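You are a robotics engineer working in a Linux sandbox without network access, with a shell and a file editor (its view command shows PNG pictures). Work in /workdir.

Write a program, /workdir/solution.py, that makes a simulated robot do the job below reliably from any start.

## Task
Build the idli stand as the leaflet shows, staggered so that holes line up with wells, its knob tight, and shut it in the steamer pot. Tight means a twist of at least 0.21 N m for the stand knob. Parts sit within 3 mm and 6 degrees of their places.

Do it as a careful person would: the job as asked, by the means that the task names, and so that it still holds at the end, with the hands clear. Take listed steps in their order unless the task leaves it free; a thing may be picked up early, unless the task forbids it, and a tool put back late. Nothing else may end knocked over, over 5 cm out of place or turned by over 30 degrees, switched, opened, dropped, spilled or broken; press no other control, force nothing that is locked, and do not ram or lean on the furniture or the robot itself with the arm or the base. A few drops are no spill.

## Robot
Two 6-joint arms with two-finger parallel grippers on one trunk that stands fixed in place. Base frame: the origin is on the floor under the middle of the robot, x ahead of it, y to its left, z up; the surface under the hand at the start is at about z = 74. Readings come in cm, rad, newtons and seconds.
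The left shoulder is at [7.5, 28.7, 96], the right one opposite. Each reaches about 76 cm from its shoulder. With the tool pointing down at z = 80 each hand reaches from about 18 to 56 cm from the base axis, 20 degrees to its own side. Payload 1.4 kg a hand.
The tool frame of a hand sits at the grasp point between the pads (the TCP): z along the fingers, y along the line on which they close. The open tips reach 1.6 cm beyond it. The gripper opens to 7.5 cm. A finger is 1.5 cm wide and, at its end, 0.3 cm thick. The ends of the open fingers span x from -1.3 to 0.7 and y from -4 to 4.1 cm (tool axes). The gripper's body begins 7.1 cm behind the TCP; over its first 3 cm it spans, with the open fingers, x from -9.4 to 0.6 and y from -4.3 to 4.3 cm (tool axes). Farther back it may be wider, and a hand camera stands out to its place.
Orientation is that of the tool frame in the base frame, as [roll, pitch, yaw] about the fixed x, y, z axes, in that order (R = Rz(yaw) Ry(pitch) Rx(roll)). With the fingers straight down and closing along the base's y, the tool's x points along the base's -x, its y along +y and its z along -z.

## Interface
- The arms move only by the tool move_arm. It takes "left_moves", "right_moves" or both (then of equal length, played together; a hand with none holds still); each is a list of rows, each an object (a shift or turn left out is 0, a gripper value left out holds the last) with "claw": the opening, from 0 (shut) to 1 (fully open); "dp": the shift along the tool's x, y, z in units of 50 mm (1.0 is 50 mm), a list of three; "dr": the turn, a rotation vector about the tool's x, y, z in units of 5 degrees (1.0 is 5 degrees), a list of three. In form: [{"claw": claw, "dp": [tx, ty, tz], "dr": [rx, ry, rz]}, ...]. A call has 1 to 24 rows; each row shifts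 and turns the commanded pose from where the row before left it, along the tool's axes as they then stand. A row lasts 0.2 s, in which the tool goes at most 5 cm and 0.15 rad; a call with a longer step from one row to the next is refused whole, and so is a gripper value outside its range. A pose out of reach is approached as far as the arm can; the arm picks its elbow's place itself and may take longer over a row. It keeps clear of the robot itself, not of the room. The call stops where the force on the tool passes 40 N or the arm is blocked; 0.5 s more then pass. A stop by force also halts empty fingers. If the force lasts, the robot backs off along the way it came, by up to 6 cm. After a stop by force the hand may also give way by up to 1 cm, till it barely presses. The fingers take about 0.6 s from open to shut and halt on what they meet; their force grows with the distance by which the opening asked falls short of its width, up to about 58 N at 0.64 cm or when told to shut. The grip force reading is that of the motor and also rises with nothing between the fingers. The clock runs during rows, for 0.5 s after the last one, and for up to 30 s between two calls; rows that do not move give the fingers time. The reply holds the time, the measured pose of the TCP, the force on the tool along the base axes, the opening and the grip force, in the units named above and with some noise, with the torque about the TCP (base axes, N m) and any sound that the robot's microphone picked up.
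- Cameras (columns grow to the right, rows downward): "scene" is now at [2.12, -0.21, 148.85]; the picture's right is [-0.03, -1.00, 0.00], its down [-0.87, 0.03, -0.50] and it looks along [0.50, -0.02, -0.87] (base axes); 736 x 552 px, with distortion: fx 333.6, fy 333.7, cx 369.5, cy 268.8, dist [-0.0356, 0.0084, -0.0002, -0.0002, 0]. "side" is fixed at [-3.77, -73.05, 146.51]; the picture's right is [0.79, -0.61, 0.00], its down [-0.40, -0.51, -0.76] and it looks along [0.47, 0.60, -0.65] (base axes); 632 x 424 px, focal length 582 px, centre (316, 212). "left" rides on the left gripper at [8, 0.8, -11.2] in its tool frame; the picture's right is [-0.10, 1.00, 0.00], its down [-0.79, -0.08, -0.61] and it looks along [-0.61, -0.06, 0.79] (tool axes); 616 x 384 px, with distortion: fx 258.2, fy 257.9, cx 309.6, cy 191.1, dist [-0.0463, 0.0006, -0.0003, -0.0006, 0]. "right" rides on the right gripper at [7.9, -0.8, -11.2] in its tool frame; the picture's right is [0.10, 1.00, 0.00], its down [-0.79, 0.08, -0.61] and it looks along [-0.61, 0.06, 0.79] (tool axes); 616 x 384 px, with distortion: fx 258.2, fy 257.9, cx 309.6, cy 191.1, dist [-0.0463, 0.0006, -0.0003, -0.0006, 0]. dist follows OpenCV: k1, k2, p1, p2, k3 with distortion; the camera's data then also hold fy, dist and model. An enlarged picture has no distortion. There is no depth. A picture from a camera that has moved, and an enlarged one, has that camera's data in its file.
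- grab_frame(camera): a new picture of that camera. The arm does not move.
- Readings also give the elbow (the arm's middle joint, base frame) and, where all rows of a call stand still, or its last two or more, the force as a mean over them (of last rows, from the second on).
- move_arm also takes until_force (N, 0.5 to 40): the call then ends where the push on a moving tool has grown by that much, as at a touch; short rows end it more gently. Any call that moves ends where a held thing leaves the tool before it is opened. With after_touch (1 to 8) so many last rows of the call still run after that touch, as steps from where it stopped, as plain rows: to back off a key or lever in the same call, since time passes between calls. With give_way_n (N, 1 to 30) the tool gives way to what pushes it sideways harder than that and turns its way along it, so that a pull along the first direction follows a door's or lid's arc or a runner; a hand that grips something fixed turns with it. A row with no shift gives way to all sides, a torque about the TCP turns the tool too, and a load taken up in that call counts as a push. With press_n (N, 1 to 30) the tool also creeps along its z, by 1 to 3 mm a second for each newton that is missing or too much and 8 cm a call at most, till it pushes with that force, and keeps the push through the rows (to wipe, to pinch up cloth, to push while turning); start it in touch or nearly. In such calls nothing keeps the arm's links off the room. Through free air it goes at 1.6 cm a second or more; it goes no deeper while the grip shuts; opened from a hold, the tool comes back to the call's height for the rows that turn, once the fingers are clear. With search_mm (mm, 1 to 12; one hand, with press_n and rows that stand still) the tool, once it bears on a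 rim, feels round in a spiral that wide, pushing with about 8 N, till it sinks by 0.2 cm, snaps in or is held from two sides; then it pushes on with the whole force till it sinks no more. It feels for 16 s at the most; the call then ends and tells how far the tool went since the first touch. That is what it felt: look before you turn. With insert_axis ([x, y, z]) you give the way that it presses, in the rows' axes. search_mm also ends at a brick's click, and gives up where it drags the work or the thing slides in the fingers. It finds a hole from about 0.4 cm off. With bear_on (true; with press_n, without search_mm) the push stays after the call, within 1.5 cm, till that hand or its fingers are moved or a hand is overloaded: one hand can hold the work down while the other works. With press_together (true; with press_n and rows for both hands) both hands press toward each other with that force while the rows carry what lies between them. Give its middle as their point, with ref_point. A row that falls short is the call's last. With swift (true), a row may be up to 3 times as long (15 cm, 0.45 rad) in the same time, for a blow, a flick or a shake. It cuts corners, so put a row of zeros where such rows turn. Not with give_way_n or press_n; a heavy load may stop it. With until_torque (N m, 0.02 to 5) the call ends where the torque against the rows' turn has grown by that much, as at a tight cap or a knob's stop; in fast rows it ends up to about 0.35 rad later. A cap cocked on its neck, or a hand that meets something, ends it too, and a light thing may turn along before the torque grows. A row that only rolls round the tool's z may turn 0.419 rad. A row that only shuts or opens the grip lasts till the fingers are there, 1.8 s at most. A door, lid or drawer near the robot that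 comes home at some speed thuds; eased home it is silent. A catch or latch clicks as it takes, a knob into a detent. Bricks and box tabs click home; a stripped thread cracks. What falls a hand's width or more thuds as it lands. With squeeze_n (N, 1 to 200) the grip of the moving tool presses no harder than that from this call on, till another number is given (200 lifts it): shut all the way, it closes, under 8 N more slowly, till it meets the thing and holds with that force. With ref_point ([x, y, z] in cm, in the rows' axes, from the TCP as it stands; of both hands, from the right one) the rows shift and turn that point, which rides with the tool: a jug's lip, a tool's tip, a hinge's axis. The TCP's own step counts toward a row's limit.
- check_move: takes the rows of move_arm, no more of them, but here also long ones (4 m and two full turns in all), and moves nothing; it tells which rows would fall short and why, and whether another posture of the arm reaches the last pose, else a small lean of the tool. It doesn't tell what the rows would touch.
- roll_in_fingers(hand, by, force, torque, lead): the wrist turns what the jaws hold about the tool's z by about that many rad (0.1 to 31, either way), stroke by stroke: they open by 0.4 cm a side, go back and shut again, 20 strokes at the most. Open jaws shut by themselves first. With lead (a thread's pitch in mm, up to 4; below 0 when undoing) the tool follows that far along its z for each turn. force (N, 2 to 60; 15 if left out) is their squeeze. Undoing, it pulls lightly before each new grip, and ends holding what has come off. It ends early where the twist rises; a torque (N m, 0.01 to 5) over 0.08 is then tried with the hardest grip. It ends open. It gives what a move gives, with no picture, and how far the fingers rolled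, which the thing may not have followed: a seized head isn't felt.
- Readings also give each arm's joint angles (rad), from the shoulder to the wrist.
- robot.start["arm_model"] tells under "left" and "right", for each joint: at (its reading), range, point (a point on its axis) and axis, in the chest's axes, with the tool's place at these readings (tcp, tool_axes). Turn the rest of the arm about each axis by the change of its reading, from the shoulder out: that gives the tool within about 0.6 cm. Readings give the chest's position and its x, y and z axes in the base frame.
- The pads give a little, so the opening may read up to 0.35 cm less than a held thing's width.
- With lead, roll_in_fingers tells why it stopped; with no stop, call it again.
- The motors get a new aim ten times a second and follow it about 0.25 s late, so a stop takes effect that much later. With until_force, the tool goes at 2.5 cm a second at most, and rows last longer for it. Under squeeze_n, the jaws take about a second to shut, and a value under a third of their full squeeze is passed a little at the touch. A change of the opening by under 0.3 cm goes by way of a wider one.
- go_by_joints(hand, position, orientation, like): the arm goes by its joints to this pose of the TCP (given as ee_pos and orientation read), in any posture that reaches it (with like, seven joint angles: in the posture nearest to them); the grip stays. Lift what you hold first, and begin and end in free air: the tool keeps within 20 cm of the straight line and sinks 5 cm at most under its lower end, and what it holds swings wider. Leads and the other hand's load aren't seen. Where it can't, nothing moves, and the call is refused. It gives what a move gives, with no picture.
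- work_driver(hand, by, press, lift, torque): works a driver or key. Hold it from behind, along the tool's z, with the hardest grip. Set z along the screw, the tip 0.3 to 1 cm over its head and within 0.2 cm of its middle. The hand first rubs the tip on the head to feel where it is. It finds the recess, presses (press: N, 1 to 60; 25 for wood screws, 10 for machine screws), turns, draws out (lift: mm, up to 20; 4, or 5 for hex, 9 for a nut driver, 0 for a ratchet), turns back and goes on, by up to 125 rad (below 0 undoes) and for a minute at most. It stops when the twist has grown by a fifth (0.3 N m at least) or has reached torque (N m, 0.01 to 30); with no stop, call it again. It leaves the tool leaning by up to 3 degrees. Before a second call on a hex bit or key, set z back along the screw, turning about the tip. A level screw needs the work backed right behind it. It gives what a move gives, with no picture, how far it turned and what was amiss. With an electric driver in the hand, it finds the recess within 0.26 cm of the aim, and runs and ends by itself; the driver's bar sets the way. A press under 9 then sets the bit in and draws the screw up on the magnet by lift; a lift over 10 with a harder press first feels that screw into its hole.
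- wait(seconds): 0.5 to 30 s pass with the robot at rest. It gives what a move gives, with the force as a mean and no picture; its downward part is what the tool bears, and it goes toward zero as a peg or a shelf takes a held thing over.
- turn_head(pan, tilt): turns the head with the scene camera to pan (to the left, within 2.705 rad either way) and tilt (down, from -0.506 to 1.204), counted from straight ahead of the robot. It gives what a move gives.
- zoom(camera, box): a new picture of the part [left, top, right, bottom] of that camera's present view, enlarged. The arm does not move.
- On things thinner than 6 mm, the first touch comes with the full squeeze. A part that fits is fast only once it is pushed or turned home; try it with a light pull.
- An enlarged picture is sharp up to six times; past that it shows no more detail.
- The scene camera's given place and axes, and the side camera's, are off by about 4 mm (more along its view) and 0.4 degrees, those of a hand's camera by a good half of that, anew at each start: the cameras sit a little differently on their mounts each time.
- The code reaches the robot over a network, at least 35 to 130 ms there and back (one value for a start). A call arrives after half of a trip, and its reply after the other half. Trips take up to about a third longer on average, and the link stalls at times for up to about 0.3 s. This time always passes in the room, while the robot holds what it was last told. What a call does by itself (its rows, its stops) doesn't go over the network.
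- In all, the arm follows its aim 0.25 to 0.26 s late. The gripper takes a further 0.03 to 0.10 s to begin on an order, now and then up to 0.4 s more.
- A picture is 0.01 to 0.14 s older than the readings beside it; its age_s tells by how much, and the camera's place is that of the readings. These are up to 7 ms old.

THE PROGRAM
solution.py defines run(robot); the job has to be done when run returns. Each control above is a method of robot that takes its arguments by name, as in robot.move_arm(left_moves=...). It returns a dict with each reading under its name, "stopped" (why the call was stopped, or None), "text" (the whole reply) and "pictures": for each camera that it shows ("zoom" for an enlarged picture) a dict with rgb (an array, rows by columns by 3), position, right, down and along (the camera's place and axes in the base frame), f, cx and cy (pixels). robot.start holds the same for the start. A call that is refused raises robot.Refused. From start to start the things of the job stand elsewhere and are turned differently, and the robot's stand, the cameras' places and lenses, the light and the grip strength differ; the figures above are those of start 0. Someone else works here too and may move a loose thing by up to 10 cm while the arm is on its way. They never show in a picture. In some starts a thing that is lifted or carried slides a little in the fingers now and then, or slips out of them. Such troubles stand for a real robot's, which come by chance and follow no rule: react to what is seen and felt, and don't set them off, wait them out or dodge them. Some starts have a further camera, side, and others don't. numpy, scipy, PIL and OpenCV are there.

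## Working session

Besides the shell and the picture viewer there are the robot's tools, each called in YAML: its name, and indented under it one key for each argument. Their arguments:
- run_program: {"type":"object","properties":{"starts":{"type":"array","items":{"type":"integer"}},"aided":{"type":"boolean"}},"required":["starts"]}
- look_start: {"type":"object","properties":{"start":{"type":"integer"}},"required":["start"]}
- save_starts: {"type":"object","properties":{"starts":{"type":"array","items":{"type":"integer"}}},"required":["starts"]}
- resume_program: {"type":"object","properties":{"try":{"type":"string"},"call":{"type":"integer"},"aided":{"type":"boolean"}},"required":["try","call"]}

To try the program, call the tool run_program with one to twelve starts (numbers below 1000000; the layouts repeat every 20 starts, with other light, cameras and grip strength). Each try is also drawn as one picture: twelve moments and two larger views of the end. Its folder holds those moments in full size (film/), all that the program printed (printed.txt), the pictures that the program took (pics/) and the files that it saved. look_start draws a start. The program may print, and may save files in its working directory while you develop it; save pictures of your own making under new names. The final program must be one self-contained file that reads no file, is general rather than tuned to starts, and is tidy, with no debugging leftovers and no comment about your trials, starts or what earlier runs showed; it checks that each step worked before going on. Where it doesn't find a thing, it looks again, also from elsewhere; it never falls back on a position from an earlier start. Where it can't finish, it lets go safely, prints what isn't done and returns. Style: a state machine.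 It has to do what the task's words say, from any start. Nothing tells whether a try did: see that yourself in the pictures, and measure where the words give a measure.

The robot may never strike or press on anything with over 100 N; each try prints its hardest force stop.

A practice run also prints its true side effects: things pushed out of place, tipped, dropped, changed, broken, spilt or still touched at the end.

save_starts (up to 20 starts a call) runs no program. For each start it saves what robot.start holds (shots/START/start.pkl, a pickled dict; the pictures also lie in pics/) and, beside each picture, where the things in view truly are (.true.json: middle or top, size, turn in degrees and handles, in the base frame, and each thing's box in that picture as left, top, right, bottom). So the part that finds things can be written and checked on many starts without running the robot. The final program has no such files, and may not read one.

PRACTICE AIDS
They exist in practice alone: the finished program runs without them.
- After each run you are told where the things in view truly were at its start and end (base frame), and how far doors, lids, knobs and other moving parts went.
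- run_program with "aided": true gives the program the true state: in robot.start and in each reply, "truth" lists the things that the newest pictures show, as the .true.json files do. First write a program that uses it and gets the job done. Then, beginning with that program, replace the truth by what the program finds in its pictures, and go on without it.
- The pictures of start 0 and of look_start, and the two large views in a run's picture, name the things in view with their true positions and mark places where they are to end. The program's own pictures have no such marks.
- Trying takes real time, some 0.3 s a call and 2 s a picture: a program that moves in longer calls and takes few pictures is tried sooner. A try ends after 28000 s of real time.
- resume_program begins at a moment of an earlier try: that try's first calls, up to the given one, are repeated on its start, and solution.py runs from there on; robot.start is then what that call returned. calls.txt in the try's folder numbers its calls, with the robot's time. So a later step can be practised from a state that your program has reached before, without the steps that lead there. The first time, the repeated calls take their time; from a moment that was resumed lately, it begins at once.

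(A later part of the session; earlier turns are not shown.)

View /workdir/v/t.png

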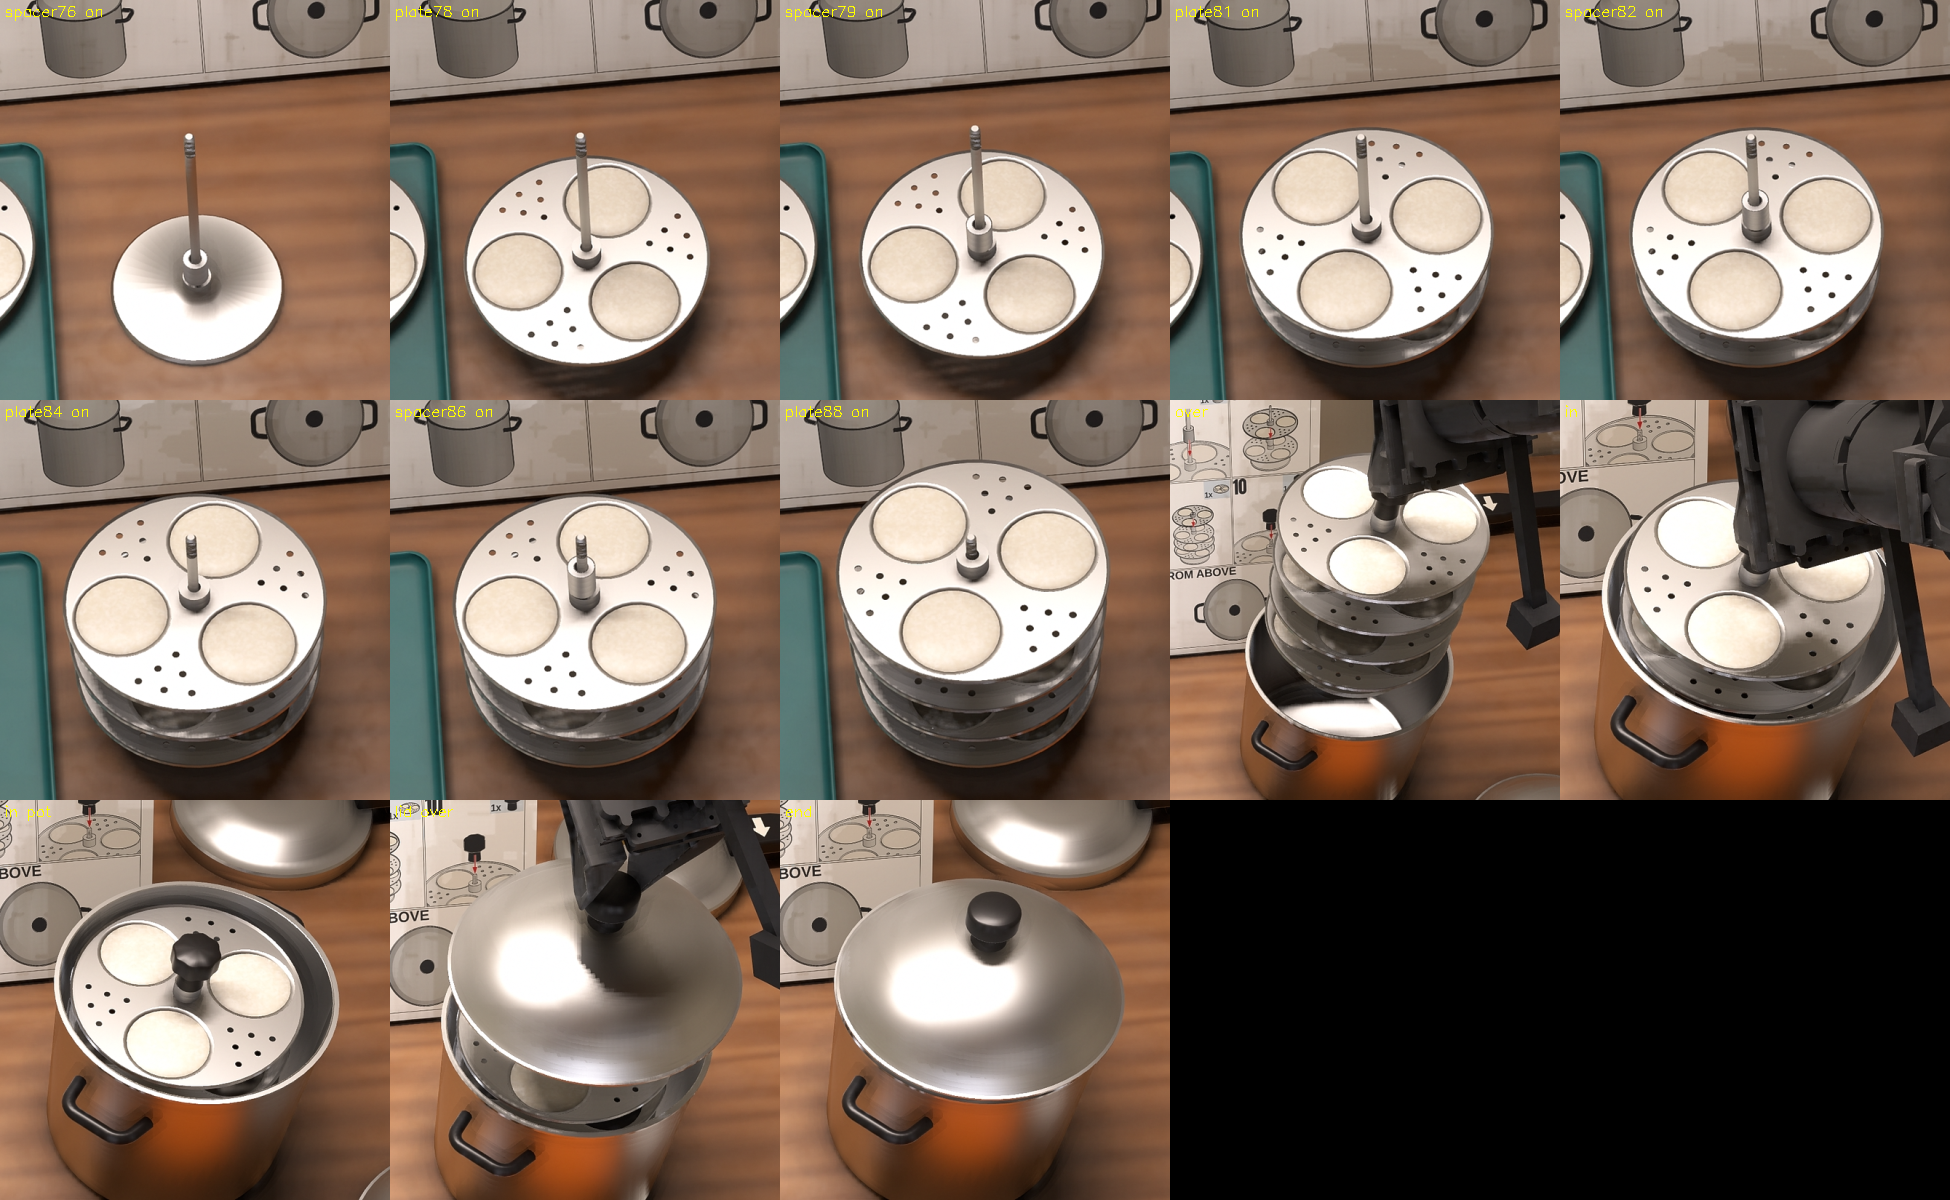

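```bash
cd /workdir; ls -la . src tools runs | head -120
```

```text
.:
total 76
drwxr-xr-x  9 agent agent  4096 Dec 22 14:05 .
drwxr-xr-x 22 root  root   4096 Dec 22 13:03 ..
drwxr-xr-x  2 agent agent  4096 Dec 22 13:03 pics
drwxr-xr-x 31 agent agent  4096 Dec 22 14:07 runs
drwxr-xr-x 22 agent agent  4096 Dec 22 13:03 shots
-rw-r--r--  1 agent agent 35275 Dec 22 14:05 solution.py
drwxr-xr-x  2 agent agent  4096 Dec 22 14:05 src
drwxr-xr-x  3 agent agent  4096 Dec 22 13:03 start0
drwxr-xr-x  2 agent agent  4096 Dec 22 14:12 tools
drwxr-xr-x  3 agent agent  4096 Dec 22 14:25 v

runs:
total 124
drwxr-xr-x 31 agent agent 4096 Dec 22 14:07 .
drwxr-xr-x  9 agent agent 4096 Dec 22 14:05 ..
drwxr-xr-x  2 agent agent 4096 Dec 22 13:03 002_start5
drwxr-xr-x  3 agent agent 4096 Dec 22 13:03 003_start5
drwxr-xr-x  2 agent agent 4096 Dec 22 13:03 004_start1
drwxr-xr-x  2 agent agent 4096 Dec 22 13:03 004_start5
drwxr-xr-x  2 agent agent 4096 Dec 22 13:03 004_start8
drwxr-xr-x  2 agent agent 4096 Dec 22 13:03 005_start1
drwxr-xr-x  2 agent agent 4096 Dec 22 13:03 005_start5
drwxr-xr-x  2 agent agent 4096 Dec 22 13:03 005_start9
drwxr-xr-x  2 agent agent 4096 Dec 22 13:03 006_start4
drwxr-xr-x  2 agent agent 4096 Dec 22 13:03 007_start13
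drwxr-xr-x  2 agent agent 4096 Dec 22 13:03 007_start19
drwxr-xr-x  2 agent agent 4096 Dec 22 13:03 007_start4
drwxr-xr-x  2 agent agent 4096 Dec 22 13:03 008_start4
drwxr-xr-x  2 agent agent 4096 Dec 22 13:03 009_start4
drwxr-xr-x  2 agent agent 4096 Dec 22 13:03 010_start9
drwxr-xr-x  2 agent agent 4096 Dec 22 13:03 011_start9
drwxr-xr-x  2 agent agent 4096 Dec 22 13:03 012_start9
drwxr-xr-x  2 agent agent 4096 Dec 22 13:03 013_start9
drwxr-xr-x  2 agent agent 4096 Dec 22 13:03 014_start9
drwxr-xr-x  4 agent agent 4096 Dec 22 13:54 015_start9
drwxr-xr-x  4 agent agent 4096 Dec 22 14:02 016_start9
drwxr-xr-x  4 agent agent 4096 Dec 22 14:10 017_start20
drwxr-xr-x  4 agent agent 4096 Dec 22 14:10 017_start21
drwxr-xr-x  4 agent agent 4096 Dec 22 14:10 017_start23
drwxr-xr-x  4 agent agent 4096 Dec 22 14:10 017_start25
drwxr-xr-x  4 agent agent 4096 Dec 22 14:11 017_start26
drwxr-xr-x  4 agent agent 4096 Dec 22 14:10 017_start28
drwxr-xr-x  4 agent agent 4096 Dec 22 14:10 017_start32
drwxr-xr-x  4 agent agent 4096 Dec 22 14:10 017_start35

src:
total 56
drwxr-xr-x 2 agent agent  4096 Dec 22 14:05 .
drwxr-xr-x 9 agent agent  4096 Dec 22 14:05 ..
-rw-r--r-- 1 agent agent  4495 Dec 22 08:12 a_core.py
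-rw-r--r-- 1 agent agent 14177 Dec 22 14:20 b_vision.py
-rw-r--r-- 1 agent agent  1931 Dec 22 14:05 c_things.py
-rw-r--r-- 1 agent agent  9012 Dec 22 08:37 d_arm.py
-rw-r--r-- 1 agent agent  5843 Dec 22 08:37 e_plan.py

tools:
total 144
drwxr-xr-x 2 agent agent 4096 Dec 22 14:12 .
drwxr-xr-x 9 agent agent 4096 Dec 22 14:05 ..
-rwxr-xr-x 1 agent agent  114 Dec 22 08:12 build.sh
-rw-r--r-- 1 agent agent 3121 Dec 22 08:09 cal1.py
-rw-r--r-- 1 agent agent 1294 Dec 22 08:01 cal2.py
-rw-r--r-- 1 agent agent 2663 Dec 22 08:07 cal3.py
-rw-r--r-- 1 agent agent 1457 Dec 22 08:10 cal4.py
-rw-r--r-- 1 agent agent 2176 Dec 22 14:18 data.py
-rw-r--r-- 1 agent agent 4204 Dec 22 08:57 dev.py
-rw-r--r-- 1 agent agent  972 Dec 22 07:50 e1.py
-rw-r--r-- 1 agent agent 1114 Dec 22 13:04 e10.py
-rw-r--r-- 1 agent agent 3609 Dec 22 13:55 e11.py
-rw-r--r-- 1 agent agent 4406 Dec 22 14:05 e12.py
-rw-r--r-- 1 agent agent 1375 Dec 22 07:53 e2.py
-rw-r--r-- 1 agent agent 2308 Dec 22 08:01 e3.py
-rw-r--r-- 1 agent agent 3365 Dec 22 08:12 e4.py
-rw-r--r-- 1 agent agent 1593 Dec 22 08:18 e5.py
-rw-r--r-- 1 agent agent  921 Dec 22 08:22 e6.py
-rw-r--r-- 1 agent agent 4293 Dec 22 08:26 e7.py
-rw-r--r-- 1 agent agent 4670 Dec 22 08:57 e8.py
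-rw-r--r-- 1 agent agent  708 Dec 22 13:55 e8lib.py
-rw-r--r-- 1 agent agent  960 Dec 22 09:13 e9.py
-rw-r--r-- 1 agent agent  370 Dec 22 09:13 embed.py
-rw-r--r-- 1 agent agent 2293 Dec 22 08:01 explib.py
-rw-r--r-- 1 agent agent 1422 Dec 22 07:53 ik.py
-rw-r--r-- 1 agent agent  835 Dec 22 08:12 keep.py
-rw-r--r-- 1 agent agent 1139 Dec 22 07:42 kin.py
-rw-r--r-- 1 agent agent  179 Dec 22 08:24 lib.py
-rw-r--r-- 1 agent agent 2198 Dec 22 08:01 offlib.py
-rw-r--r-- 1 agent agent  603 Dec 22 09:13 res.py
-rw-r--r-- 1 agent agent  482 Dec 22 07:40 sheet.py
-rw-r--r-- 1 agent agent  634 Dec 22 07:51 tile.py
```

```bash
cd /workdir; cat src/a_core.py src/b_vision.py
```

```text
"""Builds an idli stand as its leaflet shows and shuts it in the steamer pot.

Lengths are in cm and angles in rad. The world frame is the robot's base frame as the head
camera sees it, levelled on the plates that lie on the tray.
"""
import itertools

import cv2
import numpy as np
from scipy.optimize import least_squares
from scipy.spatial import cKDTree
from scipy.spatial.transform import Rotation

UP = np.array([0.0, 0.0, 1.0])
DEG = np.pi / 180
TABLE = 74.0
TRAY_FLOOR = 0.4


class Trouble(Exception):
    """A step did not work; the state machine looks again and may try it anew."""


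# ---------------------------------------------------------------- geometry

def rot_x(a):
    c, s = np.cos(a), np.sin(a)
    return np.array([[1.0, 0, 0], [0, c, -s], [0, s, c]])


def rot_y(a):
    c, s = np.cos(a), np.sin(a)
    return np.array([[c, 0, s], [0, 1.0, 0], [-s, 0, c]])


def rot_z(a):
    c, s = np.cos(a), np.sin(a)
    return np.array([[c, -s, 0], [s, c, 0], [0, 0, 1.0]])


def from_rotvec(v):
    return cv2.Rodrigues(np.asarray(v, float))[0]


def to_rotvec(m):
    return Rotation.from_matrix(m).as_rotvec()


def wrap(a, period=2 * np.pi):
    return (a + period / 2) % period - period / 2


def flat(v):
    """Length of the level part of a vector."""
    v = np.asarray(v)
    return np.hypot(v[..., 0], v[..., 1])


def bearing(v):
    return np.arctan2(v[1], v[0])


def heading(a):
    return np.array([np.cos(a), np.sin(a), 0.0])


class Pose:
    """A rigid frame: its origin p and its axes, the columns of R."""

    def __init__(self, p, R=None):
        self.p = np.array(p, float)
        self.R = np.eye(3) if R is None else np.array(R, float)

    def __matmul__(self, other):
        return Pose(self.p + self.R @ other.p, self.R @ other.R)

    def inverse(self):
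        return Pose(-self.R.T @ self.p, self.R.T)

    def apply(self, points):
        return np.asarray(points, float) @ self.R.T + self.p

    def local(self, points):
        return (np.asarray(points, float) - self.p) @ self.R

    def shifted(self, by):
        return Pose(self.p + by, self.R)

    def nudged(self, twist):
        """Shifted by twist[:3] and turned about its origin by twist[3:], along the world's axes."""
        return Pose(self.p + twist[:3], from_rotvec(twist[3:]) @ self.R)

    def twist_from(self, other):
        return np.r_[self.p - other.p, to_rotvec(self.R @ other.R.T)]

    @property
    def yaw(self):
        return np.arctan2(self.R[1, 0] - self.R[0, 1], self.R[0, 0] + self.R[1, 1])

    @property
    def lean(self):
        return np.arccos(np.clip(self.R[2, 2], -1, 1))


def hand_axes(azimuth, tilt):
    """Tool axes with the fingers closing level and leaning from straight down toward an azimuth."""
    return rot_z(azimuth) @ rot_y(np.pi - tilt)


# ---------------------------------------------------------------- kinematics

UPPER_ARM = 26.4
FOREARM = np.array([-6.0, 0.0, 24.5])
WRIST_LINK = 7.4
WRIST_TO_TCP = np.array([4.41, 0.0, 16.63])
JOINT_LOW = np.array([-2.58, -1.535, 0.45, -1.535, -1.535, -2.059])
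JOINT_HIGH = np.array([2.58, 2.059, 3.054, 1.535, 1.535, 2.059])


def arm_frames(base, q):
    """Frames of the shoulder, the elbow, the two wrist joints and the TCP."""
    shoulder = Pose(base + 2.0 * heading(q[0]), rot_z(q[0]) @ rot_y(q[1]))
    elbow = Pose(shoulder.p + UPPER_ARM * shoulder.R[:, 2], shoulder.R @ rot_y(q[2]))
    pitch = Pose(elbow.apply(FOREARM), elbow.R @ rot_y(q[3]))
    wrist = Pose(pitch.p + WRIST_LINK * pitch.R[:, 2], pitch.R @ rot_x(q[4]) @ rot_z(q[5]))
    return shoulder, elbow, pitch, wrist, Pose(wrist.apply(WRIST_TO_TCP), wrist.R)


def arm_joints(base, tcp):
    """Joint angles for a pose of the TCP; out of reach the arm comes out stretched."""
    wrist = tcp.apply(-WRIST_TO_TCP) - base
    swing = bearing(wrist)
    m = rot_z(-swing) @ tcp.R
    pitch = np.arctan2(m[0, 2], m[2, 2]) % (2 * np.pi)
    out = flat(wrist) - 2.0 - WRIST_LINK * np.sin(pitch)
    up = wrist[2] - WRIST_LINK * np.cos(pitch)
    fore = np.hypot(FOREARM[0], FOREARM[2])
    cos_bend = (out ** 2 + up ** 2 - UPPER_ARM ** 2 - fore ** 2) / (2 * UPPER_ARM * fore)
    bend = np.arccos(np.clip(cos_bend, -1, 1))
    lift = np.arctan2(out, up) - np.arctan2(fore * np.sin(bend), UPPER_ARM + fore * np.cos(bend))
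    elbow = bend - np.arctan2(FOREARM[0], FOREARM[2])
    return np.array([swing, lift, elbow, pitch - lift - elbow,
                     -np.arcsin(np.clip(m[1, 2], -1, 1)), np.arctan2(m[1, 0], m[1, 1])])


# ---------------------------------------------------------------- pictures

def picture_pose(picture):
    axes = np.column_stack([picture["right"], picture["down"], picture["along"]])
    return Pose(picture["position"], Rotation.from_matrix(axes).as_matrix())


class View:
    """A picture with its camera's pose in the world."""

    def __init__(self, picture, pose):
        self.pose = pose
        self.rgb = np.asarray(picture["rgb"], np.float32)
        self.size = np.array(self.rgb.shape[1::-1])
        self.focal = np.array([picture["f"], picture.get("fy", picture["f"])], float)
        self.centre = np.array([picture["cx"], picture["cy"]], float)
        self.dist = np.array(picture.get("dist", np.zeros(5)), float)

    def project(self, points):
        local = self.pose.local(points)
        xy = local[..., :2] / np.maximum(local[..., 2:], 0.1)
        if self.dist.any():
            r2 = np.minimum((xy ** 2).sum(-1, keepdims=True), 3.0)
            xy = xy * (1 + self.dist[0] * r2 + self.dist[1] * r2 ** 2)
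        return xy * self.focal + self.centre

    def inside(self, pixels, margin=2):
        return ((pixels >= margin) & (pixels < self.size - margin)).all(-1)

    def scale(self, point):
        """Pixels to the cm at a point."""
        return self.focal[0] / max(self.pose.local(point)[2], 1.0)

    def sample(self, pixels, image=None):
        pixels = np.asarray(pixels, np.float32)
        return cv2.remap(self.rgb if image is None else image, pixels[..., 0], pixels[..., 1],
                         cv2.INTER_LINEAR, borderMode=cv2.BORDER_REPLICATE)

    def dark_spots(self, width):
        """Middles of the small dark spots on bright ground, up to a width in pixels."""
        grey = self.rgb.mean(2)
        kernel = cv2.getStructuringElement(cv2.MORPH_ELLIPSE, (int(width) | 1,) * 2)
        ground = cv2.morphologyEx(grey, cv2.MORPH_CLOSE, kernel)
        depth = ground - grey
        mask = (depth > 0.25 * ground) & (ground > 60)
        count, labels, stats, _ = cv2.connectedComponentsWithStats(mask.astype(np.uint8))
        rows, cols = np.nonzero(mask)
        label, weight = labels[rows, cols], depth[rows, cols]
        total = np.bincount(label, weight, count) + 1e-9
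        middles = np.column_stack([np.bincount(label, weight * cols, count) / total,
                                   np.bincount(label, weight * rows, count) / total])
        w, h, area = stats[:, 2], stats[:, 3], stats[:, 4]
        return middles[(area >= 4) & (np.maximum(w, h) < width) & (area > 0.45 * w * h)]


def edge_field(rgb, floor=3.0):
    """Each pixel's edge as a complex number: up to 1 long, at twice the angle of its gradient."""
    soft = cv2.GaussianBlur(rgb, (0, 0), 0.8)
    dx, dy = cv2.Sobel(soft, -1, 1, 0, scale=0.125), cv2.Sobel(soft, -1, 0, 1, scale=0.125)
    xx, yy, xy = ((a * b).sum(2) for a, b in ((dx, dx), (dy, dy), (dx, dy)))
    noise = floor * (0.3 + soft.mean(2) / 150)
    return (xx - yy + 2j * xy) / (xx + yy + 3 * noise ** 2)


def refine(view, pose, twist, points, targets, normals, noise, sigma):
    """Improves the twist of a frame so that its points fall on target pixels, along the normals."""
    for _ in range(3):
        moved = pose.nudged(twist)
        world = moved.apply(points)
        pixels = view.project(world)
        slope = np.column_stack([((view.project(world + 0.01 * axis) - pixels) * normals).sum(1) / 0.01
                                 for axis in np.eye(3)])
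        jacobian = np.c_[slope, np.cross(world - moved.p, slope)] * sigma / noise
        miss = ((targets - pixels) * normals).sum(1) / noise
        weighted = jacobian.T / (1 + (miss / 2) ** 2)
        twist = twist + sigma * np.linalg.solve(weighted @ jacobian + np.eye(6), weighted @ miss - twist / sigma)
    return twist


def fit_spots(view, pose, points, sigma, reach, rolls=(0.0,)):
    """Moves a frame till its points fall on the picture's dark spots.

    sigma holds the prior's six deviations, reach how many pixels the guess may be off and rolls
    the turns of the picture to try. Returns the frame and the mask of the points that were matched.
    """
    scale = view.scale(pose.apply(points.mean(0)))
    spots = view.dark_spots(max(9, 1.0 * scale))
    best = pose, np.zeros(len(points), bool)
    if len(spots) < 6:
        return best
    tree, guess, leads = cKDTree(spots), view.project(pose.apply(points)), []
    for roll in rolls:
        rolled = (guess - guess.mean(0)) @ rot_z(roll)[:2, :2] + guess.mean(0)
        shifts = (spots[None] - rolled[:, None]).reshape(-1, 2)
        shifts = shifts[np.hypot(*shifts.T) < reach]
        if len(shifts):
            votes = cKDTree(shifts).query_ball_point(shifts, 0.35 * scale, return_length=True)
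            for _ in range(3):
                shift = shifts[np.argmax(votes)]
                leads.append((votes.max(), rolled + shift))
                votes = np.where(np.hypot(*(shifts - shift).T) < 0.6 * scale, 0, votes)
    tight = max(1.2, 0.06 * scale)
    for _, pixels in sorted(leads, key=lambda lead: -lead[0])[:8]:
        twist = np.zeros(6)
        for gate in (0.45 * scale, 0.45 * scale, 0.4 * scale, 0.3 * scale, 0.15 * scale, tight):
            gap, nearest = tree.query(pixels)
            used = gap < gate
            if used.sum() < 5:
                break
            twist = refine(view, pose, twist, points[used].repeat(2, 0), spots[nearest[used]].repeat(2, 0),
                           np.tile(np.eye(2), (used.sum(), 1)), 0.25 * gate, sigma)
            pixels = view.project(pose.nudged(twist).apply(points))
        else:
            used = tree.query(pixels)[0] < tight
            if used.sum() > best[1].sum():
                best = pose.nudged(twist), used
    return best


class Outline:
    """The edges that a round thing shows.

    An arc (radius, height, bulge, first, last) runs between two angles, in degrees from its point
    nearest the camera, on both sides; a bead's outline bulges out, or in, by the bead's radius.
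    A wall (radius, low, high) gives the two upright edges of a cylinder. grain is the finest
    detail that counts.
    """

    def __init__(self, grain, arcs, walls=()):
        self.grain, self.arcs, self.walls = grain, arcs, walls

    def seen_from(self, eye):
        """Points on the edges and the edges' directions, for a camera at a point of the thing's frame."""
        points, tangents = [], []
        for radius, height, bulge, first, last in self.arcs:
            count = int(np.clip((last - first) * DEG * radius / (3 * self.grain), 3, 60))
            angles = (first + (last - first) * (np.arange(count) + 0.5) / count) * DEG
            angles = bearing(eye) + np.r_[angles, -angles]
            out = np.column_stack([np.cos(angles), np.sin(angles), 0 * angles])
            middle, along = radius * out + height * UP, np.cross(UP, out)
            across = np.cross(along, eye - middle) * np.sign(eye[2] - height)
            points.append(middle + bulge * across / np.linalg.norm(across, axis=1, keepdims=True))
            tangents.append(along)
        for radius, low, high in self.walls:
            heights = np.linspace(low, high, int(np.clip((high - low) / (3 * self.grain), 3, 30)))
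            for side in (-1, 1):
                foot = radius * heading(bearing(eye) + side * np.arccos(min(radius / flat(eye), 1)))
                points.append(foot + heights[:, None] * UP)
                tangents.append(np.tile(UP, (len(heights), 1)))
        return np.vstack(points), np.vstack(tangents)

    def in_picture(self, view, pose):
        """The edges' points in the thing's frame, their pixels and their normals in the picture."""
        points, tangents = self.seen_from(pose.local(view.pose.p))
        pixels = view.project(pose.apply(points))
        along = view.project(pose.apply(points + 0.01 * tangents)) - pixels
        return points, pixels, along[:, ::-1] * [1, -1] / (np.linalg.norm(along, axis=1, keepdims=True) + 1e-9)

    def best_shift(self, view, pose, reach):
        """The shift in the picture, up to a reach in cm, that lays the outline best on its edges."""
        scale = view.scale(pose.p)
        shrink = max(self.grain * scale / 1.2, 1.0)
        _, pixels, normals = self.in_picture(view, pose)
        span = int(reach * scale / shrink) + 1
        field = edge_field(cv2.resize(view.rgb, None, fx=1 / shrink, fy=1 / shrink, interpolation=cv2.INTER_AREA))
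        field = np.pad(field, 2 * span + 2)
        corners = np.round((pixels + 0.5) / shrink - 0.5).astype(int) + span + 2
        total = np.zeros((2 * span + 1,) * 2)
        for (x, y), turn in zip(corners, (normals @ [1, -1j]) ** 2):
            window = field[max(y, 0):y + 2 * span + 1, max(x, 0):x + 2 * span + 1]
            if window.shape == total.shape:
                total += (window * turn).real
        offsets = np.moveaxis(np.mgrid[-span:span + 1, -span:span + 1][::-1], 0, -1)
        total *= 1 - 0.15 * (offsets ** 2).sum(-1) / span ** 2
        return offsets[np.unravel_index(np.argmax(total), total.shape)] * shrink

    def fit(self, view, pose, sigma, reach):
        """Moves a pose till the outline lies on the picture's edges; also tells what share of it does."""
        grain = max(self.grain * view.scale(pose.p), 1.2)
        soft = cv2.GaussianBlur(view.rgb, (0, 0), max(0.25 * grain, 0.7))
        shift, twist, share = self.best_shift(view, pose, reach), np.zeros(6), 0.0
        for gate in np.array([2.0, 2.0, 1.5, 1.0, 0.7, 0.5]) * grain:
            points, pixels, normals = self.in_picture(view, pose.nudged(twist))
            pixels, shift = pixels + shift, 0
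            offsets, found = nearest_edges(view, soft, pixels, normals, gate)
            if found.sum() < 8:
                return pose, 0.0
            share = found.mean()
            twist = refine(view, pose, twist, points[found], (pixels + offsets[:, None] * normals)[found],
                           normals[found], 0.4 * gate, sigma)
        return pose.nudged(twist), share


def nearest_edges(view, image, pixels, normals, gate):
    """For each pixel, how far along its normal a clear edge that runs its way lies, and whether one does."""
    steps = np.linspace(-gate - 1.5, gate + 1.5, 31)
    line = pixels[:, None] + steps[:, None] * normals[:, None]

    def slope(direction):
        ahead, behind = (view.sample(line + sign * direction[:, None], image) for sign in (0.7, -0.7))
        return np.linalg.norm(ahead - behind, axis=2) / (0.3 + (ahead + behind).mean(2) / 300)

    across, along = slope(normals), slope(normals[:, ::-1] * [1, -1])
    before, here, after = across[:, :-2], across[:, 1:-1], across[:, 2:]
    peaks = (here >= before) & (here > after) & (here > 4.0) & (along[:, 1:-1] < 0.55 * here)
    offsets = steps[1:-1] + (steps[1] - steps[0]) * (after - before) / np.maximum(4 * here - 2 * (before + after), 1e-6)
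    merit = np.where(peaks & (np.abs(offsets) < gate), np.sqrt(here) * np.exp(-(offsets / (gate + 1)) ** 2), 0)
    best = np.arange(len(pixels)), merit.argmax(1)
    return offsets[best], (merit[best] > 0) & view.inside(pixels, gate + 2)


class Chart:
    """The table from straight above, put together from enlarged pictures taken from one place."""

    CORNER, CELL, SHAPE = np.array([10.0, -80.0]), 0.1, (900, 1400)

    def __init__(self, views):
        self.views, self.eye, self.fields = views, views[0].pose.p, {}
        self.rgb = np.zeros(self.SHAPE + (3,), np.float32)
        to_table = np.array([[0, self.CELL, self.CORNER[0]], [self.CELL, 0, self.CORNER[1]], [0, 0, TABLE]])
        for view in views:
            lens = np.array([[view.focal[0], 0, view.centre[0]], [0, view.focal[1], view.centre[1]], [0, 0, 1]])
            warp = lens @ view.pose.R.T @ (to_table - np.outer(self.eye, [0, 0, 1]))
            cv2.warpPerspective(view.rgb, warp, self.SHAPE[::-1], self.rgb,
                                cv2.INTER_LINEAR | cv2.WARP_INVERSE_MAP, cv2.BORDER_TRANSPARENT)

    def swell(self, height):
        """How much larger than life the chart shows what is at a height over the table."""
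        return (self.eye[2] - TABLE) / (self.eye[2] - TABLE - height)

    def field(self, shrink):
        if shrink not in self.fields:
            small = cv2.resize(self.rgb, None, fx=1 / shrink, fy=1 / shrink, interpolation=cv2.INTER_AREA)
            self.fields[shrink] = edge_field(small, 3.0 * np.sqrt(shrink))
        return self.fields[shrink]

    def rings(self, radii, height, shrink):
        """For each cell, how clearly level rings at a height show about it, from 0 to 1."""
        radii = np.array(radii) * self.swell(height) / (self.CELL * shrink)
        half = int(radii.max()) + 3
        rows, cols = np.mgrid[-half:half + 1, -half:half + 1]
        weight = sum(np.exp(-(np.hypot(rows, cols) - radius) ** 2 / 0.8) for radius in radii)
        kernel = weight / weight.sum() * np.exp(2j * np.arctan2(rows, cols))
        field = self.field(shrink)
        return sum(cv2.filter2D(part(field), -1, part(kernel), borderType=cv2.BORDER_CONSTANT)
                   for part in (np.real, np.imag))

    def peaks(self, score, height, least, apart):
        """Where the feet of the things stand that score best, with their scores."""
        shrink = self.SHAPE[0] / len(score)
        size = int(apart / (self.CELL * shrink)) | 1
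        cells = np.argwhere((score > least) & (score == cv2.dilate(score, np.ones((size, size)))))
        places = self.CORNER + ((cells + 0.5) * shrink - 0.5) * self.CELL
        places = self.eye[:2] + (places - self.eye[:2]) / self.swell(height)
        return sorted(((score[tuple(cell)], np.r_[place, TABLE]) for cell, place in zip(cells, places)),
                      key=lambda peak: -peak[0])

    def around(self, point, radius):
        """The mean colour on a level ring about a point."""
        points = ring(radius, 0, 24) + point
        places = self.eye[:2] + (points[:, :2] - self.eye[:2]) * self.swell(point[2] - TABLE)
        cells = np.clip(np.round((places - self.CORNER) / self.CELL).astype(int), 0, np.array(self.SHAPE) - 1)
        return self.rgb[cells[:, 0], cells[:, 1]]
```

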